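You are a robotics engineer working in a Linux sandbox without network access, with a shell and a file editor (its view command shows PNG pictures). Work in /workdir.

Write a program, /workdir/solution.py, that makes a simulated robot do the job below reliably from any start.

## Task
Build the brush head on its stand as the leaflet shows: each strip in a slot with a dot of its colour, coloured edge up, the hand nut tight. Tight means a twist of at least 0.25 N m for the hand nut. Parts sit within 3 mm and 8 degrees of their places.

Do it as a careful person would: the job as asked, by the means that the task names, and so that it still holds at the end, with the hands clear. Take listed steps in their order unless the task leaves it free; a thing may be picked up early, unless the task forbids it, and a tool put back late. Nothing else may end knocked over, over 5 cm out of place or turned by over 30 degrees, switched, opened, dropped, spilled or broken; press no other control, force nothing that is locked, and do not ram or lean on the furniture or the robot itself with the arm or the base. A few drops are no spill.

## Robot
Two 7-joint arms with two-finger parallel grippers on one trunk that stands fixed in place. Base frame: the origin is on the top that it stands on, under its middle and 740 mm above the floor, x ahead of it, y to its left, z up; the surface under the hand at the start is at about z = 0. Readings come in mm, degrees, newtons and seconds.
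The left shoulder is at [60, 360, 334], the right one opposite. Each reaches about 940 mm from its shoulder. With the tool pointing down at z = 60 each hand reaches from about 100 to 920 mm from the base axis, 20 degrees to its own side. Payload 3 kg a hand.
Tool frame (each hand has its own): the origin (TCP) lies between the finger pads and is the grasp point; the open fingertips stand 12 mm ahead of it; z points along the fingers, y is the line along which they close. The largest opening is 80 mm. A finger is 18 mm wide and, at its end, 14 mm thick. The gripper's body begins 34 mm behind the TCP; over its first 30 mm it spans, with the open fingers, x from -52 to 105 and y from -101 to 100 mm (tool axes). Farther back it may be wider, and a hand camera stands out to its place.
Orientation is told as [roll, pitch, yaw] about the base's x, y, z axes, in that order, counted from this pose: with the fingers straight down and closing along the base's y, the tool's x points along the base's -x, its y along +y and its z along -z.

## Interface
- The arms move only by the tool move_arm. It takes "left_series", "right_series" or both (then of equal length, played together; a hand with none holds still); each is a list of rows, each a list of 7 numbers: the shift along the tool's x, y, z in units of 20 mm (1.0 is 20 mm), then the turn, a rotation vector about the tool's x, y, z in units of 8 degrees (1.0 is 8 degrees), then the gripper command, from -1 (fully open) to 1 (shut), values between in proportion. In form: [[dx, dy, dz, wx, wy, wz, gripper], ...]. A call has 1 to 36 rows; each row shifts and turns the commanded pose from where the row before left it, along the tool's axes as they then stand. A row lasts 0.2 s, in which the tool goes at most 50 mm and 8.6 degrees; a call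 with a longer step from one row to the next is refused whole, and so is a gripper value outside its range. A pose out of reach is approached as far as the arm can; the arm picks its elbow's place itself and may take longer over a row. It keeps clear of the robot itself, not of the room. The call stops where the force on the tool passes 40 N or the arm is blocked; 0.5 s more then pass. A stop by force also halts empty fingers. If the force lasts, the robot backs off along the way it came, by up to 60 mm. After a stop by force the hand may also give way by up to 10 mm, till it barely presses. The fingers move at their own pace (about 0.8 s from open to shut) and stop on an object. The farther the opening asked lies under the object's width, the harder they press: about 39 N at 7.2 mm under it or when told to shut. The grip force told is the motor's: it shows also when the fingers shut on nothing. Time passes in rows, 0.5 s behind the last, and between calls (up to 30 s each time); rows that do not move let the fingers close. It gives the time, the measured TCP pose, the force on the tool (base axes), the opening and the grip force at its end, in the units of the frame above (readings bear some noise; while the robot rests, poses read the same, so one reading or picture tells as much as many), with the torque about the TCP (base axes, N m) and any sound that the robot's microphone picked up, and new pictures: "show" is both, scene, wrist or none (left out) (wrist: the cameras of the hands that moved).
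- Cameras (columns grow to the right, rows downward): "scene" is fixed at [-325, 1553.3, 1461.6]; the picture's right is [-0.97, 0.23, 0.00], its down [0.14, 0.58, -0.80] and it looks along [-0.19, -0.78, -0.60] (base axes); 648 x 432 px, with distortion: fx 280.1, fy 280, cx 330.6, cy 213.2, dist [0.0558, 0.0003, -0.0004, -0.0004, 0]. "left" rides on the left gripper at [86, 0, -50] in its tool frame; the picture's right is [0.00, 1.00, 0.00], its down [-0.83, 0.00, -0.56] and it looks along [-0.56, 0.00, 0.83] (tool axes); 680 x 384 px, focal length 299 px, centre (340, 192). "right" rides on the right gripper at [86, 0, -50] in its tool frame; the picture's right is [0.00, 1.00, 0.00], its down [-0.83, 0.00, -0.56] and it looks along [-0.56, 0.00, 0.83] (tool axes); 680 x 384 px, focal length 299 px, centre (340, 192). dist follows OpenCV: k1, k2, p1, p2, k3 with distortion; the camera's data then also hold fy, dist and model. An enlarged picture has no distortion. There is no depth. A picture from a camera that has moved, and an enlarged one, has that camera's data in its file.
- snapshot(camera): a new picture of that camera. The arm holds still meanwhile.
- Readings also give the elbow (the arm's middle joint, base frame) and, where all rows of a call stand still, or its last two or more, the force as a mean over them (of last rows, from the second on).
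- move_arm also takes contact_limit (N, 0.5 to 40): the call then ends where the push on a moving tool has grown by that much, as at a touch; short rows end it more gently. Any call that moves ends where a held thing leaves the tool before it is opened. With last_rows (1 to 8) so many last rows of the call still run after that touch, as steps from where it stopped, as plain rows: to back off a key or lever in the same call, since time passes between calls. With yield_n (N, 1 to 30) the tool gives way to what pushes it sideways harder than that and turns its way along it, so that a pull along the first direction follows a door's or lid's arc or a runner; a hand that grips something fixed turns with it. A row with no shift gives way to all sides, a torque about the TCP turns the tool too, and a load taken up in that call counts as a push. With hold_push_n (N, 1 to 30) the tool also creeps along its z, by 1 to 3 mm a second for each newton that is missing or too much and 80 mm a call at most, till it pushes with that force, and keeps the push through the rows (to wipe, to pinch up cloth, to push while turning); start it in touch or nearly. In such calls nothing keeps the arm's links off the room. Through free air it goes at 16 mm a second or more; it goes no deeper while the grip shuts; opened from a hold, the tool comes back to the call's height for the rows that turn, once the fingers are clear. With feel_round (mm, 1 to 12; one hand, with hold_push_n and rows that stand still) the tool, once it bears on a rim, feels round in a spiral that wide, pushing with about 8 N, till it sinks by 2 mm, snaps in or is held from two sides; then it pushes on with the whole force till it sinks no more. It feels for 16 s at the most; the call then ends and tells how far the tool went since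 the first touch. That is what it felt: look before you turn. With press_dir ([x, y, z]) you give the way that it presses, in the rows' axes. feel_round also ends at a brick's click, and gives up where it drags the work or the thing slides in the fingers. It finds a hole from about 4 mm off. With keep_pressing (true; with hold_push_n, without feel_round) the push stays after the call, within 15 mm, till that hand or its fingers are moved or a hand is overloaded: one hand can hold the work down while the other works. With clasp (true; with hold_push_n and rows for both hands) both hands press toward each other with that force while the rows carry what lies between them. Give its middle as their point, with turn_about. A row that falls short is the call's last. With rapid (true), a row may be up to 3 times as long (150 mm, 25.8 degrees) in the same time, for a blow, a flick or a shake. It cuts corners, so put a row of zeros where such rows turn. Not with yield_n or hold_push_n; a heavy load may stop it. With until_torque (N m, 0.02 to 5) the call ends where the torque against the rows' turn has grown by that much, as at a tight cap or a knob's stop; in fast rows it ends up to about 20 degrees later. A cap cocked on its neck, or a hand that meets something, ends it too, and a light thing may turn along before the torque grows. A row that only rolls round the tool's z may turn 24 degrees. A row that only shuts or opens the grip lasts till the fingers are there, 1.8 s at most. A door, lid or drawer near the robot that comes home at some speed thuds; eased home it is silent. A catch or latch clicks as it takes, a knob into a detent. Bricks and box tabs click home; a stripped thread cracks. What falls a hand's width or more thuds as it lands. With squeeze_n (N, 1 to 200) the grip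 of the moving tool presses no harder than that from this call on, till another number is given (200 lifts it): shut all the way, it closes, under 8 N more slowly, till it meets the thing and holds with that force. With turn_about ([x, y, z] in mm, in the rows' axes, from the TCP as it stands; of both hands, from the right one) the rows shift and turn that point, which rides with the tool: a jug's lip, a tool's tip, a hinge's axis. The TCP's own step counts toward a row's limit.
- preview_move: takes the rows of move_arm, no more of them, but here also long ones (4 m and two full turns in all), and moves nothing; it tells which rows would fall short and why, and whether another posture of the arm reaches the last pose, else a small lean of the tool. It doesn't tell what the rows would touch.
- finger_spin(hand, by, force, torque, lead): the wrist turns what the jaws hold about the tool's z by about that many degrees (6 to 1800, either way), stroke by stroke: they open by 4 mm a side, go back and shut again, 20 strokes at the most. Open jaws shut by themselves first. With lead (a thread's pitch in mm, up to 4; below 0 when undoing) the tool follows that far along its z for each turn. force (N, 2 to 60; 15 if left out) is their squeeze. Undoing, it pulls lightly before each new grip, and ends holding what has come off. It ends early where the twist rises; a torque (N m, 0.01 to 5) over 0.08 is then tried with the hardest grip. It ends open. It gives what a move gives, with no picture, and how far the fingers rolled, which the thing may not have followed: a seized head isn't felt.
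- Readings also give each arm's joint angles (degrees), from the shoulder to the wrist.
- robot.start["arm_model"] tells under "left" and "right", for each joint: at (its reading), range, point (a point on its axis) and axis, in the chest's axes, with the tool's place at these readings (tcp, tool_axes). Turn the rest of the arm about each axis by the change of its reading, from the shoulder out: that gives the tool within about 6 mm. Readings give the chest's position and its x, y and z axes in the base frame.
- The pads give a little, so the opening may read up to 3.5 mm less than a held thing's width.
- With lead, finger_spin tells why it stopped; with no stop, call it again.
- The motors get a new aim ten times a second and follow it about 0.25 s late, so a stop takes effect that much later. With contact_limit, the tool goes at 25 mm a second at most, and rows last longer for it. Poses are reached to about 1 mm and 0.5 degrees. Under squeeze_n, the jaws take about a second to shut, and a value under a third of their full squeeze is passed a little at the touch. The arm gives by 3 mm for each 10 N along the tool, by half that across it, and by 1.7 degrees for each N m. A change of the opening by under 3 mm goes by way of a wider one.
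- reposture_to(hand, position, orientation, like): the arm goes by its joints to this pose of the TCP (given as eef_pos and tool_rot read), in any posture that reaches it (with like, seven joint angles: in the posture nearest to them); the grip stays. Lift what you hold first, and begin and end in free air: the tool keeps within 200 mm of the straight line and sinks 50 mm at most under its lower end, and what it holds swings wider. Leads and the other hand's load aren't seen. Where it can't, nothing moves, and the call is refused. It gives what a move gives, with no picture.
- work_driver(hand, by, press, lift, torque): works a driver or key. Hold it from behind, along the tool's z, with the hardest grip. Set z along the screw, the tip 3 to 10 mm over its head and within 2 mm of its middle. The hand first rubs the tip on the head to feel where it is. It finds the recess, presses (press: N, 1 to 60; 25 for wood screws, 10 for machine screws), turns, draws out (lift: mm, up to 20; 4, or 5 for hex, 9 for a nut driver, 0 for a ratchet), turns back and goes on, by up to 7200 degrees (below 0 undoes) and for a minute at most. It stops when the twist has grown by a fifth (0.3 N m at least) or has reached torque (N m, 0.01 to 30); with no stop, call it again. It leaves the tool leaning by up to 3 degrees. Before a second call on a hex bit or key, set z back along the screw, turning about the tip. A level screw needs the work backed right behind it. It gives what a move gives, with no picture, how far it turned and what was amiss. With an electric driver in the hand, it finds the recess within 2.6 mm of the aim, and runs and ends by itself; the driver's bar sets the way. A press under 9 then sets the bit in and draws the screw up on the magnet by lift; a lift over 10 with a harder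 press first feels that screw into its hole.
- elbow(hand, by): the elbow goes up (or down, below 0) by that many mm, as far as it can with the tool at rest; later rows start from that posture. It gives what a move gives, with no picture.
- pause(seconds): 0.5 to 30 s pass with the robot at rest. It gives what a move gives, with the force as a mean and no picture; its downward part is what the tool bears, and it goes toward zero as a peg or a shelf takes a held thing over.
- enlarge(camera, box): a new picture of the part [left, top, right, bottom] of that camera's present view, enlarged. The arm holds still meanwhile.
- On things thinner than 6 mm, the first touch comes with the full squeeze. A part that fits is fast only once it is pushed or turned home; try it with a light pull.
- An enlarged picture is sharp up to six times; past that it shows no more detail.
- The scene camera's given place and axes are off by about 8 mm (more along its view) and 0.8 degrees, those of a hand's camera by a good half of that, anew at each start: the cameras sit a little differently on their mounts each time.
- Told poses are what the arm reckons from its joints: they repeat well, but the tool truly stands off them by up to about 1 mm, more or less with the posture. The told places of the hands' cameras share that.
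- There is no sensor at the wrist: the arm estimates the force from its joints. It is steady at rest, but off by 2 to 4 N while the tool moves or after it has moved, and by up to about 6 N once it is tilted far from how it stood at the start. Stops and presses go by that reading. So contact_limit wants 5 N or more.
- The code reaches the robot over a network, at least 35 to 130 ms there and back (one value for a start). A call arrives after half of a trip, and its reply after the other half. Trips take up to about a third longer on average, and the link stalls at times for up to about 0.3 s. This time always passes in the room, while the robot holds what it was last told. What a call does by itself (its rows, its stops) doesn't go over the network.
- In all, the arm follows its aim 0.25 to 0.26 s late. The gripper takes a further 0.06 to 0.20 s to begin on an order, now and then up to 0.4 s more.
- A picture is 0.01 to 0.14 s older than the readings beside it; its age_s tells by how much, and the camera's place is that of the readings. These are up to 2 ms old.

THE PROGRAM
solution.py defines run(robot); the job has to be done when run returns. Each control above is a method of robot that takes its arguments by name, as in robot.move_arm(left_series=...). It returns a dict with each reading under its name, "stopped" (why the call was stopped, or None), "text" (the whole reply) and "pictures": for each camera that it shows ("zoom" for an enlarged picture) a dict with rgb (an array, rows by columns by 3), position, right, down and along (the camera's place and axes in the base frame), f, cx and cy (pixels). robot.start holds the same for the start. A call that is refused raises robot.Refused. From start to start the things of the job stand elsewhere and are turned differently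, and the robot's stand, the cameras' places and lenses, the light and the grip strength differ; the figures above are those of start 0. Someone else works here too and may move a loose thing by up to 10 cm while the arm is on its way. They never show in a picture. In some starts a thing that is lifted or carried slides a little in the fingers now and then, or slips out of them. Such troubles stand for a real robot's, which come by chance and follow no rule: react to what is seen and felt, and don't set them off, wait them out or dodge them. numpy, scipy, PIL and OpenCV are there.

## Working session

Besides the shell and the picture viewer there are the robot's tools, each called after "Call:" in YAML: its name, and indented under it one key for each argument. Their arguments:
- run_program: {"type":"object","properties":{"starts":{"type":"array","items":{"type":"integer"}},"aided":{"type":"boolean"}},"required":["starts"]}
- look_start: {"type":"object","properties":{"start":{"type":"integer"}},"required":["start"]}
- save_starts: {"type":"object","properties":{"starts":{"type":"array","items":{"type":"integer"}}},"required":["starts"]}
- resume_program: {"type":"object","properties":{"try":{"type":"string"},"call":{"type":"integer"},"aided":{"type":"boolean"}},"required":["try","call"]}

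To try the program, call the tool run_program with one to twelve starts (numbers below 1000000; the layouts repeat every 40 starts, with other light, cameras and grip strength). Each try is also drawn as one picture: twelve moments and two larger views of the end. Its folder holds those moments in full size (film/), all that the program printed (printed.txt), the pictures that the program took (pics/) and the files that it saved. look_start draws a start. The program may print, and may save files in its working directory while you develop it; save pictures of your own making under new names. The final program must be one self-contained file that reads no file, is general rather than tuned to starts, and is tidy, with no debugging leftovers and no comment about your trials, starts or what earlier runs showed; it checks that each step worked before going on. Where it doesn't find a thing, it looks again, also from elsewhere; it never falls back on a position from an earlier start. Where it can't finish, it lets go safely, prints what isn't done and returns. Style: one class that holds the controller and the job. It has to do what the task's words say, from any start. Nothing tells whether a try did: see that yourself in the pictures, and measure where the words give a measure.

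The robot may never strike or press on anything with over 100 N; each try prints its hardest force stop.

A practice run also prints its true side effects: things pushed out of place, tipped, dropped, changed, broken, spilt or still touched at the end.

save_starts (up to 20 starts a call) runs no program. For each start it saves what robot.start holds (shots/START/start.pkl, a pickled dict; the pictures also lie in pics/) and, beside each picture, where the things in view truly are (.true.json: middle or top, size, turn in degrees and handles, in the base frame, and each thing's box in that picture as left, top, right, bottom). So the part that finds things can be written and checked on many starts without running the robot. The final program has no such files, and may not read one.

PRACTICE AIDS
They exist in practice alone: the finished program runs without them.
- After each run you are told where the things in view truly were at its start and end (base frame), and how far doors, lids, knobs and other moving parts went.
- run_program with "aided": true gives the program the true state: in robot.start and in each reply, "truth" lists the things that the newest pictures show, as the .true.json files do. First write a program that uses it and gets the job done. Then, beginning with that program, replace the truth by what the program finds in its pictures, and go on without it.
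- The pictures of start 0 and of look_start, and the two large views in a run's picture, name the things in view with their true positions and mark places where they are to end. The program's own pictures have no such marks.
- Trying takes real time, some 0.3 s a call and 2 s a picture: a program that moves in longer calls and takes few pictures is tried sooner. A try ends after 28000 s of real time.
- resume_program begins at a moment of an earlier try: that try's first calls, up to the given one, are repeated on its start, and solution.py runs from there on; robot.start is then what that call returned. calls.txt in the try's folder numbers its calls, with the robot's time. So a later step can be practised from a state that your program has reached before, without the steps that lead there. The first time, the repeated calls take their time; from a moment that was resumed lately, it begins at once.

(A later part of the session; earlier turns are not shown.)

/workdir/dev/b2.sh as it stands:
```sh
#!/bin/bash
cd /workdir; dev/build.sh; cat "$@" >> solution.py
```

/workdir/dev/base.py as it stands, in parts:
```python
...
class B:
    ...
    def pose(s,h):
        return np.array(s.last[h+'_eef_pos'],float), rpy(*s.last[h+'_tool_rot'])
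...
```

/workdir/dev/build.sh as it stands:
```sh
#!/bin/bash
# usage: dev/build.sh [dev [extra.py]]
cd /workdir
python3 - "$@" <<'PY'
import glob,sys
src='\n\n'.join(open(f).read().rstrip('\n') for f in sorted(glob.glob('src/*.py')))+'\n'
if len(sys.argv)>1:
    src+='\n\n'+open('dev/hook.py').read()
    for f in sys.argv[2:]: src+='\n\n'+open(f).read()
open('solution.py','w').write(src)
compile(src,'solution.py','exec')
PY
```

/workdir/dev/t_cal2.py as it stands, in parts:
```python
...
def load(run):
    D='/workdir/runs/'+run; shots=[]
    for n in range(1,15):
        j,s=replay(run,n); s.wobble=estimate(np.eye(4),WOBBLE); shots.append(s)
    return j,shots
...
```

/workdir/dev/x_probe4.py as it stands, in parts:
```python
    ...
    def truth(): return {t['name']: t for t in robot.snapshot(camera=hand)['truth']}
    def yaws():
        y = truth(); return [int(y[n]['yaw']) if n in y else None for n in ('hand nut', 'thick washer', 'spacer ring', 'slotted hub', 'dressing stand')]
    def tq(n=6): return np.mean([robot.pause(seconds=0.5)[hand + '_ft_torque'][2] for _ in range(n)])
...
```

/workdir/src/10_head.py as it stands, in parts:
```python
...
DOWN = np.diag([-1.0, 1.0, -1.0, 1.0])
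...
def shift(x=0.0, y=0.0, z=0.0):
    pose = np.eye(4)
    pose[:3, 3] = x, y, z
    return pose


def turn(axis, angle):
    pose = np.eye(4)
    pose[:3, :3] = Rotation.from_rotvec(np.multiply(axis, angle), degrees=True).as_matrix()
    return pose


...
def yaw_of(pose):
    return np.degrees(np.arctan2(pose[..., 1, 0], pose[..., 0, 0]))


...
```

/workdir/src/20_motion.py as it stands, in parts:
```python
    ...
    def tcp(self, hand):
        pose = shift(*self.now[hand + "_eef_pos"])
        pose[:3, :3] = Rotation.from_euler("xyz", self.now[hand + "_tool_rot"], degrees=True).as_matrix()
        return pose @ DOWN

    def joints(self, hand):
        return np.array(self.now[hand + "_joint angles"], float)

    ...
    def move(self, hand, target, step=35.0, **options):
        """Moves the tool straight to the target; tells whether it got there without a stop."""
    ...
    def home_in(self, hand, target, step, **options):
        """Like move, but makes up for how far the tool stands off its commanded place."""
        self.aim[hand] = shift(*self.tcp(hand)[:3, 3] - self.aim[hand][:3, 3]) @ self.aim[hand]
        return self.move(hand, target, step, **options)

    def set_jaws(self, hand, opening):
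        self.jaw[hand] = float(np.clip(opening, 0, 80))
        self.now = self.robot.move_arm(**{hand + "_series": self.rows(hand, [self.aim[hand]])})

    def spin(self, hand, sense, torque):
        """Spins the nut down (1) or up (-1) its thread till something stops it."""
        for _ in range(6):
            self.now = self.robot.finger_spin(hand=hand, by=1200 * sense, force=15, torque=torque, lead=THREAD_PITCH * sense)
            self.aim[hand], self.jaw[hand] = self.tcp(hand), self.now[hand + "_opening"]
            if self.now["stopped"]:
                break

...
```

```bash
cd /workdir; OMP_NUM_THREADS=1 python3 - <<'EOF'
import pickle,glob,numpy as np,re
def wrap(a,p): return (a+p/2)%p-p/2
for d in sorted(glob.glob('runs/025_*')):
    fs=sorted(glob.glob(d+'/s[0-9]*.pkl'))[-24:]
    out=[]
    for f in fs:
        s=pickle.load(open(f,'rb')); tr={t['name']:t for t in s['truth']}
        g=lambda n,p: ('%d'%wrap(tr[n]['yaw'],p) if n in tr else '.')
        out.append('%d:%s/%s'%(len(s['state']['built']),g('slotted hub',90),g('dressing stand',90)))
    o=[out[0]]+[b for a,b in zip(out,out[1:]) if a!=b]
    print(d[9:],' '.join(o))
EOF
```

```text
start63 12:-1/0 13:-1/0 13:-1/. 13:-1/0 13:-1/. 13:-1/0 13:-1/.
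start64 12:0/0 12:0/. 12:0/0 13:0/. 13:0/0 13:0/. 13:0/0 14:0/. 14:0/0 14:-3/0
start80 11:0/0 12:0/. 12:0/0 13:0/. 13:0/0 14:0/. 14:0/0 14:-2/0
start81 11:-1/0 12:-1/0 13:-1/. 13:-1/0 14:-1/. 14:-1/0 14:-2/0
start82 11:0/0 12:0/. 12:0/0 13:0/. 13:0/0 14:0/. 14:0/0 14:-2/0
start83 11:0/0 12:0/. 12:0/0 13:0/. 13:0/0 14:0/. 14:0/0 14:-2/0
start84 12:0/. 12:0/0 13:0/. 13:0/0 14:0/. 14:0/0 14:0/. 14:0/0 14:-5/-1
start85 2:-18/. 2:-18/0 2:-18/. 2:-18/0 2:-18/. 2:-18/0 2:-18/. 2:-18/0 2:-18/. 2:-18/0 2:-18/.
start86 11:0/0 12:0/. 12:0/0 13:0/. 13:0/0 14:0/. 14:0/0 14:-3/0
start87 12:0/. 12:0/0 12:0/. 12:0/0 12:0/. 12:0/0 13:0/. 13:0/0 14:0/. 14:0/0 14:-1/-1
start88 11:0/0 12:0/. 12:0/0 13:0/. 13:0/0 14:0/. 14:0/0 14:0/-1
start89 13:0/0 14:0/. 14:0/0 14:0/. 14:0/0 14:-1/0
```

```bash
cd /workdir; OMP_NUM_THREADS=1 python3 - <<'EOF'
import pickle,glob,numpy as np,re
def wrap(a,p): return (a+p/2)%p-p/2
for d in sorted(glob.glob('runs/026_*')+glob.glob('runs/025_*')):
    fs=sorted(glob.glob(d+'/s[0-9]*.pkl'))
    S=[pickle.load(open(f,'rb')) for f in fs[-8:]]
    def row(s):
        o={}
        for t in s['truth']:
            if t['name'] in('slotted hub','dressing stand','thick washer','spacer ring','end flange','hand nut') and np.hypot(*(np.array(t['centre'][:2])-s['state']['stand'].pose[:2,3]))<5:
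                o[t['name'].split()[1][:2]+('L' if t['centre'][2]<70 else '')]=(t['yaw'],t['centre'][2])
        return o
    b={}
    for s in S[:-1]: b.update(row(s))
    a=row(S[-1])
    print(d[5:],' '.join('%s %+d z%d>%d'%(k,wrap(a[k][0]-b[k][0],360),b[k][1],a[k][1]) for k in a if k in b), a.get('nu'))
EOF
grep -n "hub" src/40_fit.py | head -20
```

```text
025_start63 hu +0 z91>91 riL +0 z50>50 fl +0 z120>120 ri +0 z132>132 flL +0 z62>62 None
025_start64 hu +0 z91>91 ri +0 z131>131 fl +0 z120>120 riL +0 z50>50 flL +0 z62>62 wa +0 z141>141 nu +0 z151>151 st +0 z85>85 (-7.0, 151.0)
025_start80 hu +0 z91>91 ri +0 z131>131 fl +0 z120>120 riL +0 z50>50 flL +0 z62>62 wa +0 z141>141 nu +0 z151>151 st +0 z85>85 (51.0, 151.0)
025_start81 hu +0 z91>91 ri +0 z131>131 flL +0 z62>62 riL +0 z50>50 fl +0 z120>120 wa +0 z141>141 nu +0 z151>151 st +0 z85>85 (28.0, 151.0)
025_start82 hu +0 z91>91 riL +0 z50>50 flL +0 z62>62 ri +0 z131>131 fl +0 z120>120 wa +0 z141>141 nu +0 z151>151 st +0 z85>85 (-10.0, 151.0)
025_start83 hu +0 z91>91 riL +0 z50>50 flL +0 z62>62 ri +0 z131>131 fl +0 z120>120 wa +0 z141>141 nu +0 z151>151 st +0 z85>85 (-6.0, 151.0)
025_start84 hu +0 z91>91 ri +0 z131>131 fl +0 z120>120 riL +0 z50>50 flL +0 z62>62 wa +0 z141>141 nu +0 z151>151 st +0 z85>85 (-26.0, 151.0)
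025_start85 flL +0 z62>62 riL +0 z50>50 None
025_start86 hu +0 z91>91 riL +0 z50>50 flL +0 z62>62 ri +0 z131>131 fl +0 z120>120 wa +0 z141>141 nu +0 z151>151 st +0 z85>85 (-130.0, 151.0)
025_start87 hu +0 z91>91 ri +0 z132>132 flL +0 z62>62 riL +0 z50>50 fl +0 z120>120 wa +0 z142>142 nu +0 z152>152 st +0 z85>85 (-70.0, 152.0)
025_start88 hu +0 z91>91 ri +0 z132>132 flL +0 z62>62 riL +0 z50>50 fl +0 z120>120 wa +0 z142>142 nu +0 z152>152 st +0 z85>85 (114.0, 152.0)
025_start89 hu +0 z91>91 riL +0 z50>50 fl +0 z120>120 ri +0 z131>131 flL +0 z62>62 wa +0 z141>141 nu +0 z151>151 st +0 z85>85 (-172.0, 151.0)
026_start121 hu -5 z91>91 ri -8 z132>131 flL -5 z62>62 riL -4 z50>50 fl -5 z120>120 wa -10 z142>141 st -2 z85>85 (-9.0, 151.0)
026_start123 hu -5 z91>91 ri -6 z132>131 fl -5 z120>120 riL -4 z50>50 flL -5 z62>62 wa -9 z142>141 st -2 z85>85 (169.0, 151.0)
026_start124 hu +0 z91>91 ri +0 z131>131 flL +0 z62>62 riL +0 z50>50 fl +0 z120>120 wa +0 z141>141 nu +0 z151>151 st +0 z85>85 (-68.0, 151.0)
026_start127 hu -4 z91>91 riL -3 z50>50 fl -5 z120>120 ri -6 z132>131 flL -4 z62>62 wa -8 z142>141 st -2 z85>85 (154.0, 151.0)
026_start128 hu -7 z91>91 ri -10 z132>131 fl -7 z120>120 riL -4 z50>50 flL -7 z62>62 wa -13 z142>141 st -3 z85>85 (169.0, 151.0)
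026_start139 hu -2 z91>91 ri -6 z132>131 flL -3 z62>62 riL -1 z50>50 fl -2 z120>120 wa -8 z142>141 st +0 z85>85 (-23.0, 151.0)
026_start150 hu -2 z91>91 riL -3 z50>50 fl -3 z120>120 ri -2 z132>132 flL -2 z62>62 wa -2 z142>142 st -2 z85>85 (15.0, 152.0)
026_start156 hu +0 z91>91 ri +0 z132>132 flL +0 z62>62 riL +0 z50>50 fl +0 z120>120 wa +0 z142>142 nu +0 z152>152 st +0 z85>85 (159.0, 152.0)
38:    def hub_outline(self):
39:        radius, top = ROUND["hub"][0], ROUND["hub"][1] / 2 * Z
90:            special = {"red": self.strip_outline, "blue": self.strip_outline, "hub": self.hub_outline, "stand": self.stand_outline}
```

```bash
cd /workdir; for r in runs/026_*; do echo $r; head -c 700 $r/printed.txt; done; grep -n "finger_spin" runs/026_start139/calls.txt | head; grep "SPIN" runs/026_start139/log.txt | head -4 | cut -c1-900
```

```text
runs/026_start121
z151 | wait +0 | 0.5: n-3 s-1 z151 | 0.5: n+0 s+0 z151 | 0.7: n-2 s-1 z151 | 0.7:the grip shut on not n+1 s+0 z151 | 0.9:the jaws are shut, a n+0 s+0 z151 | 0.9:the jaws are shut, a n+0 s+0 z151 | 1.2:the jaws are shut, a n+0 s+0 z151 | 1.6:the jaws are shut, a n+0 s+0 z151 | 2.5:the jaws are shut, a n+0 s+0 z151 | wait +0
The brush head is built and its nut is tight.
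t=839 calls=380 shots=74 cpu=67
runs/026_start123
z151 | wait +0 | 0.5:ok n-1 s+0 z151 | 0.5: n+0 s+0 z151 | 0.7:0.58 n+0 s-1 z151 | 0.7:0.59 n+0 s+0 z151 | 0.9: n-1 s+0 z151 | 0.9: n+0 s+0 z151 | 1.2: n-1 s-1 z151 | 1.6: n+0 s+0 z151 | 2.5: n+0 s+0 z151 | wait +0
The brush head is built and its nut is tight.
t=906 calls=355 shots=70 cpu=65
runs/026_start124
z151 | wait +0 | 0.5: n-1 s+0 z151 | 0.5: n+0 s+0 z151 | 0.7:the grip shut on not n+1 s+0 z151 | 0.7:the jaws are shut, a n+0 s+0 z151 | 0.9:the jaws are shut, a n+0 s+0 z151 | 0.9:the jaws are shut, a n+0 s+0 z151 | 1.2:the jaws are shut, a n+0 s+0 z151 | 1.6:the jaws are shut, a n+0 s+0 z151 | 2.5:the jaws are shut, a n+0 s+0 z151 | wait +0
The brush head is built and its nut is tight.
t=811 calls=362 shots=72 cpu=67
runs/026_start127
z151 | wait +0 | 0.5:ok n-4 s+0 z151 | 0.5: n-1 s-1 z151 | 0.7: n+0 s+0 z151 | 0.7: n+0 s+0 z151 | 0.9:the grip shut on not n-1 s-1 z151 | 0.9:the jaws are shut, a n+0 s+0 z151 | 1.2:the jaws are shut, a n+0 s+0 z151 | 1.6:the jaws are shut, a n+0 s+0 z151 | 2.5:the jaws are shut, a n+0 s+0 z151 | wait +0
The brush head is built and its nut is tight.
t=886 calls=411 shots=83 cpu=69
runs/026_start128
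z151 | wait +0 | 0.5: n-6 s+0 z151 | 0.5: n+0 s+0 z151 | 0.7: n+0 s+0 z151 | 0.7: n+0 s-1 z151 | 0.9: n-1 s-1 z151 | 0.9:the grip shut on not n+0 s+0 z151 | 1.2:the jaws are shut, a n+0 s+0 z151 | 1.6:the jaws are shut, a n+0 s+0 z151 | 2.5:the jaws are shut, a n+0 s+0 z151 | wait +0
The brush head is built and its nut is tight.
t=922 calls=390 shots=78 cpu=81
runs/026_start139
z151 | wait +0 | 0.5: n-20 s+0 z151 | 0.5:the grip shut on not n-4 s+0 z151 | 0.7:the jaws are shut, a n+0 s+0 z151 | 0.7:the jaws are shut, a n+0 s+0 z151 | 0.9:the jaws are shut, a n+0 s+0 z151 | 0.9:the jaws are shut, a n+0 s+0 z151 | 1.2:the jaws are shut, a n+0 s+0 z151 | 1.6:the jaws are shut, a n+0 s+0 z151 | 2.5:the jaws are shut, a n+0 s+0 z151 | wait +0
The brush head is built and its nut is tight.
t=884 calls=441 shots=85 cpu=88
runs/026_start150
z152 | wait +0 | 0.5: n-3 s+0 z152 | 0.5: n-2 s-1 z152 | 0.7: n-2 s+0 z152 | 0.7: n-1 s+0 z152 | 0.9:0.61 n-1 s+0 z152 | 0.9: n-1 s-1 z152 | 1.2: n+0 s+0 z152 | 1.6: n-1 s+0 z152 | 2.5: n+0 s+0 z152 | wait +0
The brush head is built and its nut is tight.
t=884 calls=362 shots=73 cpu=61
runs/026_start156
z152 | wait +0 | 0.5: n-4 s+0 z152 | 0.5: n-1 s-1 z152 | 0.7:ok n-5 s+0 z152 | 0.7: n-2 s-1 z152 | 0.9: n-1 s+0 z152 | 0.9: n-1 s-1 z152 | 1.2: n-1 s+0 z152 | 1.6: n+0 s+0 z152 | 2.5: n+0 s+0 z152 | wait +0
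The brush head is built and its nut is tight.
t=894 calls=368 shots=74 cpu=63
409:409 654.2 s finger_spin
410:410 717.7 s finger_spin
411:411 744.8 s finger_spin
415:415 795.6 s finger_spin
417:417 826.5 s finger_spin
419:419 828.6 s finger_spin
421:421 830.7 s finger_spin
423:423 832.9 s finger_spin
425:425 835.0 s finger_spin
427:427 837.1 s finger_spin
 654.2  410     SPIN 0.5 {'stopped': None, 'text': 't: 654.2\nleft_eef_pos: [364.7, 45.0, 163.1]\nleft_tool_rot: [-0.5, -0.2, 125.1]\nleft_force: [-1.2, -1.9, 2.2]\nleft_mean force: [-1.18, -1.88, 2.32]\nleft_ft_torque: [0.25, -0.22, -0.13]\nleft_opening: 58.8\nleft_gripper_force: 0.0\nleft_joint angles: [30.6, -1.1, 15.5, 148.9, -0.5, 32.3, -188.4]\nleft_elbow: [112.0, 304.2, 651.8]\nright_eef_pos: [429.4, -360.5, 893.7]\nright_tool_rot: [0.1, -50.1, 0.2]\nright_force: [1.9, -1.4, 1.3]\nright_mean force: [0.96, -1.61, 1.4]\nright_ft_torque: [-0.01, 0.28, 0.11]\nright_opening: 40.8\nright_gripper_force: 0.1\nright_joint angles: [-0.1, -30.1, -0.1, 80.1, 0.4, 79.9, -0.4]\nright_elbow: [-27.0, -360.0, 649.2]\nchest position: [0.0, -0.1, 334.0]\nchest axes: [[1.0, 0.0, 0.0], [0.0, 1.0, 0.0], [0.0, 0.0, 1.0]]\nhead pan, tilt: [-1.7, 64.7]\nfingers rolled: 1120.0\nstrokes: 7', 't': 654.2, 'ch
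 717.7  411     SPIN 0.5 {'stopped': None, 'text': 't: 717.7\nleft_eef_pos: [364.5, 45.2, 159.5]\nleft_tool_rot: [-0.2, 0.5, 124.4]\nleft_force: [-0.5, -1.0, 0.5]\nleft_mean force: [-0.69, -1.08, 0.6]\nleft_ft_torque: [0.2, -0.01, 0.12]\nleft_opening: 57.8\nleft_gripper_force: 0.1\nleft_joint angles: [26.4, -0.8, 19.6, 149.5, 0.4, 30.7, -190.0]\nleft_elbow: [113.0, 303.1, 650.8]\nright_eef_pos: [429.4, -360.5, 893.7]\nright_tool_rot: [0.1, -50.1, 0.2]\nright_force: [-0.1, -0.3, -0.1]\nright_mean force: [0.07, -1.18, -0.28]\nright_ft_torque: [-0.05, -0.06, 0.1]\nright_opening: 40.8\nright_gripper_force: 0.1\nright_joint angles: [-0.1, -30.1, -0.1, 80.1, 0.4, 79.9, -0.4]\nright_elbow: [-27.0, -360.0, 649.2]\nchest position: [0.0, -0.1, 334.0]\nchest axes: [[1.0, 0.0, 0.0], [0.0, 1.0, 0.0], [0.0, 0.0, 1.0]]\nhead pan, tilt: [-1.7, 64.7]\nfingers rolled: 900.0\nstrokes: 6', 't': 717.7, 'ches
 744.8  412     SPIN 0.5 {'stopped': 'it turns too hard, or the strokes slip, at about 0.38 N m', 'text': 't: 744.8\nleft_eef_pos: [364.9, 45.1, 158.4]\nleft_tool_rot: [0.0, 0.4, 145.6]\nleft_force: [0.4, -4.0, 2.7]\nleft_mean force: [0.39, -3.71, 2.81]\nleft_ft_torque: [0.51, -0.05, 0.02]\nleft_opening: 57.8\nleft_gripper_force: 0.1\nleft_joint angles: [25.6, -0.6, 20.4, 149.4, 0.2, 30.7, -168.6]\nleft_elbow: [114.0, 302.0, 651.0]\nright_eef_pos: [429.4, -360.5, 893.7]\nright_tool_rot: [0.1, -50.1, 0.2]\nright_force: [0.2, -0.7, 1.9]\nright_mean force: [0.15, -0.83, 2.29]\nright_ft_torque: [0.03, 0.22, 0.01]\nright_opening: 40.8\nright_gripper_force: 0.1\nright_joint angles: [-0.1, -30.1, -0.1, 80.1, 0.4, 79.9, -0.4]\nright_elbow: [-27.0, -360.0, 649.2]\nchest position: [0.0, -0.1, 334.0]\nchest axes: [[1.0, 0.0, 0.0], [0.0, 1.0, 0.0], [0.0, 0.0, 1.0]]\nhead pan, tilt: [-1.7, 64.7]\nfin
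 795.6  416     SPIN 0.5 {'stopped': None, 'text': 't: 795.6\nleft_eef_pos: [367.8, 43.1, 160.0]\nleft_tool_rot: [-0.1, 0.6, 125.4]\nleft_force: [0.5, 0.1, 2.0]\nleft_mean force: [-0.15, -0.26, 1.98]\nleft_ft_torque: [-0.03, -0.08, -0.03]\nleft_opening: 57.8\nleft_gripper_force: 0.2\nleft_joint angles: [25.2, -0.4, 20.7, 148.9, 0.2, 30.8, -188.8]\nleft_elbow: [116.3, 301.7, 651.1]\nright_eef_pos: [429.4, -360.5, 893.7]\nright_tool_rot: [0.1, -50.1, 0.2]\nright_force: [0.9, -1.0, -1.0]\nright_mean force: [0.48, -1.49, -0.86]\nright_ft_torque: [0.06, -0.02, 0.14]\nright_opening: 40.8\nright_gripper_force: 0.1\nright_joint angles: [-0.1, -30.1, -0.1, 80.1, 0.4, 79.9, -0.4]\nright_elbow: [-27.0, -360.0, 649.2]\nchest position: [0.0, -0.1, 334.0]\nchest axes: [[1.0, 0.0, 0.0], [0.0, 1.0, 0.0], [0.0, 0.0, 1.0]]\nhead pan, tilt: [-1.7, 64.7]\nfingers rolled: 200.0\nstrokes: 2', 't': 795.6, 'che
```

```bash
cd /workdir; OMP_NUM_THREADS=1 python3 - <<'EOF'
import pickle,glob,numpy as np,re
for d in sorted(glob.glob('runs/026_*')):
    f=sorted(glob.glob(d+'/s[0-9]*.pkl')); g=0
    for x in f[20:70:3]:
        n=pickle.load(open(x,'rb'))['state']['now']; g=max(g,n['left_gripper_force'],n['right_gripper_force'])
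    c=[l.split()[0] for l in open(d+'/calls.txt') if 'finger_spin' in l]
    print(d,g,c[:5])
EOF
cat > /tmp/p3.py <<'EOF'
def probe(s, hand, regrip, steps, yaws, tq, truth, **_):
    def zs():
        y = truth(); return [int(y[n]['centre'][2]) for n in ('hand nut', 'thick washer') if n in y]
    print(hand, yaws(), zs(), s.joints(hand), s.tcp(hand)[:3, 3])
    sign = 1 if hand == 'left' else -1
    def j7(): return s.joints(hand)[6]
    # tightening: left j7 falls, right j7 rises; start at the tight end
    end = -195 if hand == 'left' else 105
    s.move(hand, s.aim[hand] @ turn(Z, (j7() - end) * sign - 60))
    pose = s.aim[hand].copy(); y = yaws()[0]; h = yaw_of(pose)
    pose = turn(Z, h + wrap(y + 8 - h, 45) + 180) @ DOWN; pose[:3, 3] = *s.tcp(hand)[:2, 3], 157
    s.move(hand, pose, 5); s.set_jaws(hand, 0); print('grip', s.now[hand + '_gripper_force'], s.now[hand + '_opening'], j7())
    def go(seq):
        y0 = yaw_of(s.tcp(hand)); n0 = np.array(yaws(), float); out = []; tot = 0; last = n0
        for a in seq:
            s.move(hand, s.aim[hand] @ turn(Z, a)); t = tq(5); n = np.array(yaws(), float); tot = tot - wrap(n - last); last = n
            out.append('%d(w%d,h%d):%.2f' % (tot[0], tot[1], tot[3] - tot[4], t))
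        print(' '.join(out), yaws(), zs(), s.now[hand + '_opening'])
    go([3] * 4)
    go([-3] * 6 + [-6] * 6 + [-12] * 12)
    go([12] * 10 + [6] * 8 + [3] * 14)
EOF
dev/b2.sh dev/x_probe4.py /tmp/p3.py
```

```text
runs/026_start121 44.6 ['349', '350', '351', '355', '357']
runs/026_start123 21.5 ['324', '325', '326', '330', '332']
runs/026_start124 36.4 ['325', '326', '327', '331', '333']
runs/026_start127 34.4 ['380', '381', '382', '386', '388']
runs/026_start128 28.3 ['359', '360', '361', '365', '367']
runs/026_start139 21.0 ['409', '410', '411', '415', '417']
runs/026_start150 21.4 ['331', '332', '333', '337', '339']
runs/026_start156 42.7 ['334', '335', '336', '340', '342']
```

Call:
resume_program:
  try: "026_start121"
  call: 351
  aided: true

```text
start 121: the program ran to its end; ended at 1015 s after 435 calls; force stops 0; side effects: brush nut is still touched; picture: runs/033_start121/film.png
truly, at the start (base frame, mm): slotted hub middle [249.0, 58.0, 37.0], turned -84.0 degrees; spacer ring middle [461.0, 29.0, 20.0], turned 79.0 degrees; red brush strip middle [318.0, 255.0, 37.0], turned -90.0 degrees; blue brush strip middle [318.0, -65.0, 37.0], turned -90.0 degrees; red brush strip middle [362.0, 255.0, 37.0], turned -90.0 degrees; blue brush strip middle [362.0, -65.0, 37.0], turned -90.0 degrees; red brush strip middle [406.0, 255.0, 37.0], turned -90.0 degrees; red brush strip middle [450.0, 255.0, 37.0], turned -90.0 degrees; leaflet middle [599.0, 153.0, 133.0], turned -90.0 degrees; cup hinge middle [470.0, -245.0, 31.0], turned -90.0 degrees; dressing stand middle [365.0, 95.0, 85.0], turned -90.0 degrees; brush head kit board middle [340.0, 95.0, 12.0], turned -90.0 degrees; cup hinge middle [470.0, -325.0, 31.0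], turned -90.0 degrees
truly, at the end (base frame, mm): slotted hub middle [364.0, 95.0, 91.0], turned -95.0 degrees; spacer ring middle [365.0, 96.0, 131.0], turned 114.0 degrees; end flange middle [365.0, 95.0, 62.0], turned -53.0 degrees; end flange middle [365.0, 96.0, 120.0], turned 22.0 degrees; red brush strip middle [318.0, 255.0, 37.0], turned -90.0 degrees; blue brush strip middle [318.0, -65.0, 37.0], turned -90.0 degrees; red brush strip middle [362.0, 255.0, 37.0], turned -90.0 degrees; blue brush strip middle [362.0, -65.0, 37.0], turned -90.0 degrees; red brush strip middle [406.0, 255.0, 37.0], turned -90.0 degrees; blue brush strip middle [406.0, -65.0, 37.0], turned -90.0 degrees; red brush strip middle [450.0, 255.0, 37.0], turned -90.0 degrees; thick washer middle [365.0, 95.0, 141.0], turned -50.0 degrees; hand nut middle [364.0, 95.0, 151.0], turned -13.0 degrees; dressing stand middle [364.0, 95.0, 85.0], turned -91.0 degrees; brush head kit board middle [340.0, 95.0, 12.0], turned -90.0 degrees; leaflet middle [599.0, 153.0, 133.0], turned -90.0 degrees
truly, parts that move: sander head turns from 0 (shut) to 70 (open) degrees: -0 at the start, -0 to -0 on the way, -0 at the end; forearm link turns from 0 (shut) to 90 (open) degrees: -0 at the start, -0 to -0 on the way, -0 at the end
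left [-5, -43, 118, -93, -90] [151, 141] [  34.1   -6.     7.2  156.     2.7   29.2 -146.5] [364.1  95.3 159.4]
grip 43.2 38.6 -137.2
1(w1,h0):0.00 1(w1,h0):-0.14 2(w1,h0):-0.05 3(w2,h1):0.54 [-8, -45, 117, -94, -90] [151, 141] 37.5
-2(w-1,h-1):-0.16 -5(w-3,h-2):-0.13 -8(w-4,h-2):-0.21 -11(w-5,h-3):-0.15 -14(w-6,h-3):-0.33 -17(w-7,h-4):-0.17 -23(w-8,h-4):-0.20 -29(w-9,h-5):-0.14 -35(w-10,h-5):-0.17 -41(w-11,h-6):-0.16 -47(w-11,h-6):-0.22 -53(w-12,h-6):-0.09 -65(w-13,h-7):-0.09 -77(w-14,h-7):-0.15 -89(w-14,h-7):-0.24 -101(w-15,h-7):-0.13 -113(w-15,h-7):-0.22 -125(w-16,h-8):-0.14 -137(w-16,h-8):-0.23 -149(w-17,h-8):-0.18 -161(w-17,h-8):-0.19 -173(w-17,h-8):-0.17 -185(w-17,h-8):-0.02 -197(w-17,h-8):-0.19 [-171, -28, 129, -86, -90] [152, 142] 37.5
12(w0,h0):0.05 24(w0,h0):-0.23 36(w0,h0):-0.13 48(w0,h0):-0.25 60(w1,h1):-0.08 72(w1,h1):-0.11 84(w2,h1):-0.01 96(w2,h1):-0.13 108(w3,h2):-0.08 120(w4,h2):-0.11 126(w5,h2):-0.10 132(w5,h3):-0.05 138(w6,h3):-0.14 144(w7,h4):-0.09 150(w8,h4):0.01 156(w8,h4):-0.04 162(w9,h5):-0.05 168(w10,h5):-0.10 171(w11,h6):-0.11 174(w12,h6):0.07 177(w13,h7):-0.02 180(w14,h7):-0.13 183(w15,h8):-0.01 186(w16,h8):-0.08 189(w17,h8):-0.07 191(w18,h8):0.10 195(w19,h7):0.04 198(w20,h7):-0.02 200(w21,h7):0.05 202(w22,h8):0.65 202(w22,h8):0.73 202(w22,h8):0.86 [-13, -50, 114, -95, -91] [151, 141] 38.3
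```

```bash
cd /workdir; cat > /tmp/p4.py <<'EOF'
def probe(s, hand, regrip, steps, yaws, tq, truth, **_):
    def st():
        y = truth(); g = lambda n: y[n]['yaw'] if n in y else np.nan
        return np.array([g('hand nut'), g('thick washer'), g('slotted hub'), g('dressing stand')], float), int(y['hand nut']['centre'][2]), y['hand nut']['centre'][:2], y['hand nut']['tilt']
    print(hand, st(), s.joints(hand), s.tcp(hand)[:3, 3])
    sign = 1 if hand == 'left' else -1
    def j7(): return s.joints(hand)[6]
    end = -195 if hand == 'left' else 105
    xy = s.tcp(hand)[:2, 3]
    def room(): return (j7() - end) * sign
    def grip(want):
        s.set_jaws(hand, 52)
        a = room() - want
        for k in range(3): s.move(hand, s.aim[hand] @ turn(Z, a / 3))
        y, z = st()[:2]; h = yaw_of(s.aim[hand])
        pose = turn(Z, h + wrap(y[0] + 8 - h, 45) + 180) @ DOWN; pose[:3, 3] = *xy, z + 5
        s.move(hand, pose, 5); s.set_jaws(hand, 0); print('\n[grip %.0f %.1f]' % (s.now[hand + '_gripper_force'], s.now[hand + '_opening']), end=' ')
    S = Record(tot=np.zeros(4), last=st()[0], z=0)
    def step(a, n=4):
        s.move(hand, s.aim[hand] @ turn(Z, a)); t = tq(n); y, z, _, tilt = st(); S.tot = S.tot - np.nan_to_num(wrap(y - S.last)); S.last = y
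        print('%d(%d,%d)%s:%.2f' % (S.tot[0], S.tot[1] - S.tot[3], S.tot[2] - S.tot[3], '' if z == S.z else 'z%d' % z, t), end=' '); S.z = z
        return t
    def tighten():
        grip(240)
        for i in range(150):
            if room() < 20: grip(240)
            if step(24 if S.z > 152 or not S.z else 7, 2 if S.z > 152 else 4) > 0.33: break
        for i in range(6):
            if step(3) > 0.75: break
        print(st())
    tighten()
    grip(20)
    for a in [-2] * 8 + [-6] * 4 + [-20] * 8: step(a)
    tighten()
EOF
dev/b2.sh dev/x_probe4.py /tmp/p4.py
```

```text
(no output)
```

Call:
resume_program:
  try: "026_start156"
  call: 335
  aided: true

```text
start 156: the program ran to its end; ended at 1001 s after 469 calls; force stops 0; side effects: brush nut is still touched; picture: runs/034_start156/film.png
truly, at the start (base frame, mm): slotted hub middle [401.0, 434.0, 25.0], turned 133.0 degrees; spacer ring middle [175.0, 155.0, 8.0], turned 95.0 degrees; end flange middle [400.0, 345.0, 16.0], turned -6.0 degrees; spacer ring middle [181.0, 253.0, 8.0], turned 24.0 degrees; end flange middle [201.0, 4.0, 13.0], turned -22.0 degrees; red brush strip middle [318.0, 255.0, 37.0], turned -90.0 degrees; blue brush strip middle [318.0, -65.0, 37.0], turned -90.0 degrees; red brush strip middle [362.0, 255.0, 37.0], turned -90.0 degrees; blue brush strip middle [362.0, -65.0, 37.0], turned -90.0 degrees; red brush strip middle [406.0, 255.0, 37.0], turned -90.0 degrees; blue brush strip middle [406.0, -65.0, 37.0], turned -90.0 degrees; red brush strip middle [450.0, 255.0, 37.0], turned -90.0 degrees; blue brush strip middle [450.0, -65.0, 37.0], turned -90.0 degrees; thick washer middle [250.0, 140.0, 22.0], turned -90.0 degrees; hand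 nut middle [257.0, -182.0, 20.0], turned 73.0 degrees; leaflet middle [605.0, 87.0, 133.0], turned -90.0 degrees
truly, at the end (base frame, mm): slotted hub middle [364.0, 96.0, 91.0], turned 89.0 degrees; spacer ring middle [364.0, 96.0, 132.0], turned 123.0 degrees; end flange middle [364.0, 97.0, 62.0], turned 20.0 degrees; end flange middle [365.0, 97.0, 120.0], turned 5.0 degrees; red brush strip middle [318.0, 255.0, 37.0], turned -90.0 degrees; blue brush strip middle [318.0, -65.0, 37.0], turned -90.0 degrees; red brush strip middle [362.0, 255.0, 37.0], turned -90.0 degrees; blue brush strip middle [362.0, -65.0, 37.0], turned -90.0 degrees; red brush strip middle [406.0, 255.0, 37.0], turned -90.0 degrees; blue brush strip middle [406.0, -65.0, 37.0], turned -90.0 degrees; red brush strip middle [450.0, 255.0, 37.0], turned -90.0 degrees; blue brush strip middle [450.0, -65.0, 37.0], turned -90.0 degrees; thick washer middle [365.0, 96.0, 142.0], turned 117.0 degrees; hand nut middle [364.0, 96.0, 152.0], turned 153.0 degrees; dressing stand middle [364.0, 96.0, 85.0], turned -91.0 degrees; brush head kit board middle [340.0, 95.0, 12.0], turned -90.0 degrees
left (array([-76., 119.,  90., -90.]), 152, [365.0, 95.0], 0) [  36.3   -5.4    4.8  155.4    0.9   30.2 -191.8] [364.9  95.7 158.1]

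[grip 42 38.9] 24(0,0)z152:0.08 31(0,0):0.01 38(0,0):0.05 45(0,0):0.01 52(0,0):0.11 59(0,0):0.10 66(0,0):0.13 73(0,0):0.26 80(0,0):0.15 87(0,0):0.25 94(0,0):0.23 100(0,0):0.21 107(0,0):0.44 110(0,0):0.49 113(1,0):0.56 116(1,0):0.56 118(1,0):0.47 119(1,1):0.48 120(0,0):0.49 (array([164., 118.,  89., -91.]), 152, [365.0, 95.0], 0)

[grip 42 37.7] 119(1,1):-0.16 117(1,1):-0.22 115(1,0):-0.18 113(1,0):-0.16 111(1,0):0.02 109(1,0):-0.12 107(0,0):-0.14 105(0,0):-0.09 99(0,0):-0.03 93(0,0):-0.05 87(0,0):0.09 81(0,0):0.05 61(0,0):0.08 41(0,0):0.13 21(0,0):0.11 1(0,0):0.11 -19(0,0):0.04 -39(0,0):0.10 -59(0,0):0.11 -79(0,0):0.20 
[grip 43 38.4] -73(0,0):0.11 -65(0,0):0.03 -59(0,0):-0.02 -52(0,0):-0.02 -45(0,0):0.10 -38(0,0):0.13 -31(0,0):0.04 -23(0,0):0.03 -17(0,0):0.07 -10(0,0):0.08 -3(0,0):0.14 4(0,0):0.04 11(0,0):0.10 18(0,0):0.16 25(0,0):0.15 32(0,0):0.12 39(0,0):0.07 46(0,0):0.07 53(0,0):0.10 60(0,0):0.17 67(0,0):0.24 74(0,0):0.15 81(0,0):0.17 88(0,0):0.26 95(0,0):0.19 96(0,0):0.22 102(1,0):0.31 109(1,0):0.27 116(1,0):0.37 119(1,0):0.33 121(1,1):0.44 124(0,0):0.68 126(0,0):0.72 129(0,0):0.67 131(1,0):0.58 (array([153., 117.,  89., -91.]), 152, [364.0, 96.0], 0)
```

Call:
resume_program:
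  try: "026_start121"
  call: 350
  aided: true

```text
start 121: the program ran to its end; ended at 1055 s after 518 calls; force stops 0; side effects: brush nut is still touched; picture: runs/035_start121/film.png
truly, at the start (base frame, mm): slotted hub middle [249.0, 58.0, 37.0], turned -84.0 degrees; spacer ring middle [461.0, 29.0, 20.0], turned 79.0 degrees; red brush strip middle [318.0, 255.0, 37.0], turned -90.0 degrees; blue brush strip middle [318.0, -65.0, 37.0], turned -90.0 degrees; red brush strip middle [362.0, 255.0, 37.0], turned -90.0 degrees; blue brush strip middle [362.0, -65.0, 37.0], turned -90.0 degrees; red brush strip middle [406.0, 255.0, 37.0], turned -90.0 degrees; red brush strip middle [450.0, 255.0, 37.0], turned -90.0 degrees; leaflet middle [599.0, 153.0, 133.0], turned -90.0 degrees; cup hinge middle [470.0, -245.0, 31.0], turned -90.0 degrees; dressing stand middle [365.0, 95.0, 85.0], turned -90.0 degrees; brush head kit board middle [340.0, 95.0, 12.0], turned -90.0 degrees; cup hinge middle [470.0, -325.0, 31.0], turned -90.0 degrees
truly, at the end (base frame, mm): slotted hub middle [365.0, 95.0, 91.0], turned -94.0 degrees; spacer ring middle [366.0, 96.0, 131.0], turned 116.0 degrees; end flange middle [366.0, 95.0, 62.0], turned -52.0 degrees; end flange middle [365.0, 96.0, 120.0], turned 23.0 degrees; red brush strip middle [318.0, 255.0, 37.0], turned -90.0 degrees; blue brush strip middle [318.0, -65.0, 37.0], turned -90.0 degrees; red brush strip middle [362.0, 255.0, 37.0], turned -90.0 degrees; blue brush strip middle [362.0, -65.0, 37.0], turned -90.0 degrees; red brush strip middle [406.0, 255.0, 37.0], turned -90.0 degrees; blue brush strip middle [406.0, -65.0, 37.0], turned -90.0 degrees; red brush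 strip middle [450.0, 255.0, 37.0], turned -90.0 degrees; thick washer middle [365.0, 95.0, 141.0], turned -48.0 degrees; hand nut middle [365.0, 95.0, 151.0], turned -9.0 degrees; dressing stand middle [365.0, 95.0, 85.0], turned -91.0 degrees; brush head kit board middle [340.0, 95.0, 12.0], turned -90.0 degrees; leaflet middle [599.0, 153.0, 133.0], turned -90.0 degrees
truly, parts that move: sander head turns from 0 (shut) to 70 (open) degrees: -0 at the start, -0 to -0 on the way, -0 at the end; forearm link turns from 0 (shut) to 90 (open) degrees: -0 at the start, -0 to -0 on the way, -0 at the end
left (array([-157.,  -37.,  -90.,  -90.]), 152, [365.0, 95.0], 0) [  37.6   -5.9    3.5  155.6    1.4   29.8 -190. ] [365.3  94.9 160.5]

[grip 44 37.5] 24(0,0)z152:-0.23 31(0,0):-0.14 38(0,0):-0.18 45(0,0):-0.16 52(0,0):-0.24 59(0,0):-0.16 66(0,0):-0.24 73(0,0):-0.14 80(0,0):-0.17 87(1,1):-0.09 94(1,1):-0.17 101(1,1):-0.09 108(2,1):-0.09 115(2,1):-0.09 122(3,2):-0.12 129(3,2):-0.17 136(4,2)z151:-0.12 143(4,2):-0.08 150(5,2):-0.02 157(6,3):-0.14 164(6,3):-0.12 171(7,3):-0.02 178(8,3):-0.03 185(9,4):-0.07 192(10,4):0.04 199(11,4):-0.03 206(12,4):0.09 
[grip 44 38.6] 206(12,4):-0.00 212(13,4):0.40 212(12,3):0.91 (array([ -9., -50., -94., -91.]), 151, [366.0, 95.0], 0)

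[grip 44 37.5] 210(11,3):-0.20 208(11,3):-0.22 206(10,3):-0.18 204(9,2):-0.13 202(8,2):-0.24 200(7,1):-0.18 198(6,1):0.00 196(5,0):-0.16 190(4,0):-0.10 184(3,-1):-0.23 178(2,-1):-0.21 172(1,-2):-0.24 152(0,-2):-0.19 132(-1,-3)z152:-0.07 112(-2,-3):-0.24 92(-3,-3):-0.08 72(-3,-3):-0.08 52(-4,-4):-0.12 32(-4,-4):-0.14 12(-4,-4):-0.21 
[grip 44 38.6] 19(-4,-4):-0.22 26(-4,-4):-0.21 33(-4,-4):-0.24 40(-4,-4):-0.01 47(-4,-4):-0.27 54(-4,-4):-0.21 61(-4,-3):-0.22 68(-3,-3):-0.22 75(-3,-3):-0.19 82(-3,-3):-0.09 89(-3,-3):-0.14 95(-2,-3):-0.23 103(-2,-3):-0.12 110(-2,-2):-0.18 116(-1,-2):-0.11 123(-1,-2):-0.13 131(0,-2):-0.15 137(1,-1)z151:-0.10 144(1,-1):-0.12 151(2,-1):-0.12 158(3,0):-0.21 165(3,0):-0.15 172(4,0):0.01 179(5,1):-0.14 181(6,1):-0.22 187(5,1):-0.03 194(7,1):0.04 200(8,2):-0.09 207(9,2):0.07 212(10,3):0.72 212(10,3):0.96 (array([ -9., -48., -94., -91.]), 151, [365.0, 95.0], 0)
```

```bash
cd /workdir; sed -n 326,336p runs/026_start156/calls.txt; sed -n 344,350p runs/026_start121/calls.txt; cat > /tmp/p5.py <<'EOF'
def probe(s, hand, regrip, steps, yaws, tq, truth, **_):
    def st():
        y = truth(); return {n.split()[1][:3]: (int(y[n]['yaw']), [int(v) for v in y[n]['centre']], y[n]['tilt']) for n in ('hand nut', 'thick washer', 'spacer ring', 'slotted hub', 'dressing stand') if n in y}
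    s.jaw[hand] = 0
    print(hand, st(), s.tcp(hand)[:3, 3], s.now[hand + '_force'])
    home = s.aim[hand].copy()
    s.move(hand, shift(z=40) @ home, 4, contact_limit=12); print('lifted', s.now['stopped'], s.tcp(hand)[:3, 3])
    s.move(hand, shift(-20, 130, 40) @ home); s.move(hand, shift(-20, 130, -60) @ home); s.set_jaws(hand, 60); s.move(hand, shift(-20, 130, 40) @ home)
    s.move(hand, shift(z=40) @ home)
    g = turn(Z, yaw_of(home) + 180) @ DOWN; g[:3, 3] = *home[:2, 3], 152.6
    s.move(hand, g, 5); s.home_in(hand, g, 1); print(st()); s.set_jaws(hand, 0); print('grip', s.now[hand + '_opening'], s.tcp(hand)[:3, 3])
    for a in (5, 5, 10, -10, -10, -10):
        s.move(hand, s.aim[hand] @ turn(Z, a)); t = tq(3); y = st(); print(a, '%.2f' % t, y['was'], y['hub'][0])
    for k in range(4):
        s.move(hand, shift(z=1.5) @ s.aim[hand], 1); print(s.now[hand + '_force'], s.now['stopped'], st()['was'])
EOF
dev/b2.sh dev/x_probe4.py /tmp/p5.py
```

```text
326 444.4 s enlarge
327 444.4 s enlarge
328 444.6 s enlarge
329 445.8 s move_arm
330 447.2 s move_arm
331 448.1 s move_arm
332 448.9 s move_arm
333 450.7 s move_arm
334 520.0 s finger_spin
335 588.0 s finger_spin
336 616.6 s finger_spin
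344 462.1 s move_arm
345 463.4 s move_arm
346 464.6 s move_arm
347 465.7 s move_arm
348 467.5 s move_arm
349 537.7 s finger_spin
350 605.9 s finger_spin
```

Call:
resume_program:
  try: "026_start156"
  call: 333
  aided: true

```text
start 156: the program ran to its end; ended at 494 s after 49 calls; force stops 1, the hardest at 44 N; side effects: none; picture: runs/036_start156/film.png
truly, at the start (base frame, mm): slotted hub middle [401.0, 434.0, 25.0], turned 133.0 degrees; spacer ring middle [175.0, 155.0, 8.0], turned 95.0 degrees; end flange middle [400.0, 345.0, 16.0], turned -6.0 degrees; spacer ring middle [181.0, 253.0, 8.0], turned 24.0 degrees; end flange middle [201.0, 4.0, 13.0], turned -22.0 degrees; red brush strip middle [318.0, 255.0, 37.0], turned -90.0 degrees; blue brush strip middle [318.0, -65.0, 37.0], turned -90.0 degrees; red brush strip middle [362.0, 255.0, 37.0], turned -90.0 degrees; blue brush strip middle [362.0, -65.0, 37.0], turned -90.0 degrees; red brush strip middle [406.0, 255.0, 37.0], turned -90.0 degrees; blue brush strip middle [406.0, -65.0, 37.0], turned -90.0 degrees; red brush strip middle [450.0, 255.0, 37.0], turned -90.0 degrees; blue brush strip middle [450.0, -65.0, 37.0], turned -90.0 degrees; thick washer middle [250.0, 140.0, 22.0], turned -90.0 degrees; hand nut middle [257.0, -182.0, 20.0], turned 73.0 degrees; leaflet middle [605.0, 87.0, 133.0], turned -90.0 degrees
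truly, at the end (base frame, mm): slotted hub middle [337.0, 162.0, 91.0], turned 87.0 degrees; spacer ring middle [338.0, 162.0, 132.0], turned 134.0 degrees; end flange middle [338.0, 163.0, 62.0], turned 19.0 degrees; end flange middle [338.0, 164.0, 120.0], turned 14.0 degrees; red brush strip middle [316.0, 275.0, 37.0], turned -90.0 degrees; blue brush strip middle [317.0, -56.0, 37.0], turned -90.0 degrees; red brush strip middle [360.0, 267.0, 37.0], turned -90.0 degrees; blue brush strip middle [361.0, -55.0, 37.0], turned -90.0 degrees; red brush strip middle [404.0, 271.0, 37.0], turned -91.0 degrees; blue brush strip middle [405.0, -55.0, 37.0], turned -90.0 degrees; blue brush strip middle [449.0, -55.0, 37.0], turned -90.0 degrees; thick washer middle [338.0, 163.0, 142.0], turned 132.0 degrees; hand nut middle [337.0, 162.0, 160.0], turned 150.0 degrees; dressing stand middle [338.0, 163.0, 85.0], turned -93.0 degrees; brush head kit board middle [338.0, 107.0, 12.0], turned -90.0 degrees; leaflet middle [605.0, 87.0, 133.0], turned -90.0 degrees
left {'nut': (128, [365, 95, 160], 0), 'was': (119, [365, 96, 142], 0), 'rin': (109, [365, 96, 50], 0), 'hub': (90, [365, 95, 91], 0), 'sta': (-90, [365, 95, 85], 0)} [364.5  95.8 168.6] [-1.6, 1.1, 0.8]
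lifted stopped in row 3 (left hand): the force on the tool changed by as much as was asked; the commanded pose now lies on the row's line, as far along as the tool got [364.5  95.8 168.6]
{'nut': (150, [337, 162, 160], 0), 'was': (132, [338, 163, 142], 0), 'rin': (106, [338, 163, 50], 0), 'hub': (87, [337, 162, 91], 0), 'sta': (-93, [338, 163, 85], 0)}
grip 0.0 [364.   95.7 152.6]
5 0.08 (132, [338, 163, 142], 0) 87
5 0.08 (132, [338, 163, 142], 0) 87
10 0.10 (132, [338, 163, 142], 0) 87
-10 0.11 (132, [338, 163, 142], 0) 87
-10 0.11 (132, [338, 163, 142], 0) 87
-10 0.07 (132, [338, 163, 142], 0) 87
[-1.6, 0.8, 0.2] None (132, [338, 163, 142], 0)
[-1.1, 0.4, -0.4] None (132, [338, 163, 142], 0)
[-1.7, -0.3, 0.3] None (132, [338, 163, 142], 0)
[-0.9, 0.0, -1.2] None (132, [338, 163, 142], 0)
```

```bash
cd /workdir; cat > /tmp/p5.py <<'EOF'
def probe(s, hand, regrip, steps, yaws, tq, truth, **_):
    def st():
        y = truth(); return {n.split()[1][:3]: (int(y[n]['yaw']), [int(v) for v in y[n]['centre']], y[n]['tilt']) for n in ('hand nut', 'thick washer', 'spacer ring', 'slotted hub', 'dressing stand') if n in y}
    s.jaw[hand] = 0
    s.spin(hand, -1, 1.0); print(s.now['stopped'], st()['nut'], s.tcp(hand)[:3, 3]); s.set_jaws(hand, 0)
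    home = s.aim[hand].copy()
    assert s.move(hand, shift(z=40) @ home, 4, contact_limit=12)
    s.move(hand, shift(20, -230, 40) @ home); s.move(hand, shift(20, -230, -145) @ home, 10, contact_limit=8); s.set_jaws(hand, 50); s.move(hand, shift(20, -230, 40) @ home)
    s.move(hand, shift(z=40) @ home)
    g = turn(Z, yaw_of(home) + 180) @ DOWN; g[:3, 3] = *home[:2, 3], 152.8
    s.move(hand, g, 5); s.home_in(hand, g, 1); print(st()); s.set_jaws(hand, 0); print('grip', s.now[hand + '_opening'], s.tcp(hand)[:3, 3])
    for a in (5, 5, -10, -10):
        s.move(hand, s.aim[hand] @ turn(Z, a)); t = tq(3); y = st(); print(a, '%.2f' % t, y['was'], y['hub'][0])
    for k in range(3):
        s.move(hand, shift(z=1.5) @ s.aim[hand], 1); print(s.now[hand + '_force'], s.now['stopped'], st()['was'])
    s.set_jaws(hand, 75)
    g[2, 3] = 128; s.move(hand, g, 5, contact_limit=8); s.set_jaws(hand, 0); print('flange', s.now[hand + '_opening'])
    for a in (2, 2, 2, -4, -4, -4):
        s.move(hand, s.aim[hand] @ turn(Z, a)); t = tq(3); y = truth(); print(a, '%.2f' % t, [int(t['yaw']) for t in s.robot.snapshot(camera=hand)['truth'] if t['name'] == 'end flange'], y['slotted hub']['yaw'])
EOF
dev/b2.sh dev/x_probe4.py /tmp/p5.py
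```

```text
(no output)
```

Call:
resume_program:
  try: "026_start156"
  call: 333
  aided: true

```text
start 156: the program ran to its end; ended at 565 s after 78 calls; force stops 0; side effects: brush flange1 is still touched; picture: runs/037_start156/film.png
truly, at the start (base frame, mm): slotted hub middle [401.0, 434.0, 25.0], turned 133.0 degrees; spacer ring middle [175.0, 155.0, 8.0], turned 95.0 degrees; end flange middle [400.0, 345.0, 16.0], turned -6.0 degrees; spacer ring middle [181.0, 253.0, 8.0], turned 24.0 degrees; end flange middle [201.0, 4.0, 13.0], turned -22.0 degrees; red brush strip middle [318.0, 255.0, 37.0], turned -90.0 degrees; blue brush strip middle [318.0, -65.0, 37.0], turned -90.0 degrees; red brush strip middle [362.0, 255.0, 37.0], turned -90.0 degrees; blue brush strip middle [362.0, -65.0, 37.0], turned -90.0 degrees; red brush strip middle [406.0, 255.0, 37.0], turned -90.0 degrees; blue brush strip middle [406.0, -65.0, 37.0], turned -90.0 degrees; red brush strip middle [450.0, 255.0, 37.0], turned -90.0 degrees; blue brush strip middle [450.0, -65.0, 37.0], turned -90.0 degrees; thick washer middle [250.0, 140.0, 22.0], turned -90.0 degrees; hand nut middle [257.0, -182.0, 20.0], turned 73.0 degrees; leaflet middle [605.0, 87.0, 133.0], turned -90.0 degrees
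truly, at the end (base frame, mm): slotted hub middle [365.0, 96.0, 91.0], turned 91.0 degrees; spacer ring middle [365.0, 96.0, 132.0], turned 131.0 degrees; end flange middle [365.0, 96.0, 62.0], turned 22.0 degrees; end flange middle [365.0, 96.0, 120.0], turned 13.0 degrees; red brush strip middle [318.0, 255.0, 37.0], turned -90.0 degrees; blue brush strip middle [318.0, -65.0, 37.0], turned -90.0 degrees; red brush strip middle [362.0, 255.0, 37.0], turned -90.0 degrees; blue brush strip middle [362.0, -65.0, 37.0], turned -90.0 degrees; red brush strip middle [406.0, 255.0, 37.0], turned -90.0 degrees; blue brush strip middle [406.0, -65.0, 37.0], turned -90.0 degrees; blue brush strip middle [450.0, -65.0, 37.0], turned -90.0 degrees; thick washer middle [364.0, 96.0, 142.0], turned 136.0 degrees; hand nut middle [385.0, -133.0, 20.0], turned -62.0 degrees; dressing stand middle [365.0, 95.0, 85.0], turned -89.0 degrees; brush head kit board middle [340.0, 95.0, 12.0], turned -90.0 degrees; leaflet middle [605.0, 87.0, 133.0], turned -90.0 degrees
it has come off its thread and is still held (-62, [365, 95, 166], 1) [364.6  95.1 174.6]
{'was': (120, [365, 95, 142], 0), 'rin': (125, [365, 96, 132], 0), 'hub': (91, [365, 96, 91], 0), 'sta': (-89, [365, 95, 85], 0)}
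grip 28.3 [364.2  94.7 152.8]
5 0.01 (115, [365, 96, 142], 0) 91
5 0.03 (110, [365, 96, 142], 0) 91
-10 0.12 (120, [365, 96, 142], 0) 91
-10 0.06 (130, [365, 96, 142], 0) 91
[-0.7, 0.0, 0.3] None (130, [365, 96, 143], 0)
[-1.0, 0.3, -0.2] None (130, [365, 96, 145], 0)
[-2.2, 0.9, -1.2] None (130, [365, 96, 146], 0)
flange 55.0
2 0.07 [22, 5] 91.0
2 0.08 [22, 3] 91.0
2 0.08 [22, 1] 91.0
-4 0.08 [22, 5] 91.0
-4 0.05 [22, 9] 91.0
-4 0.03 [22, 13] 91.0
```

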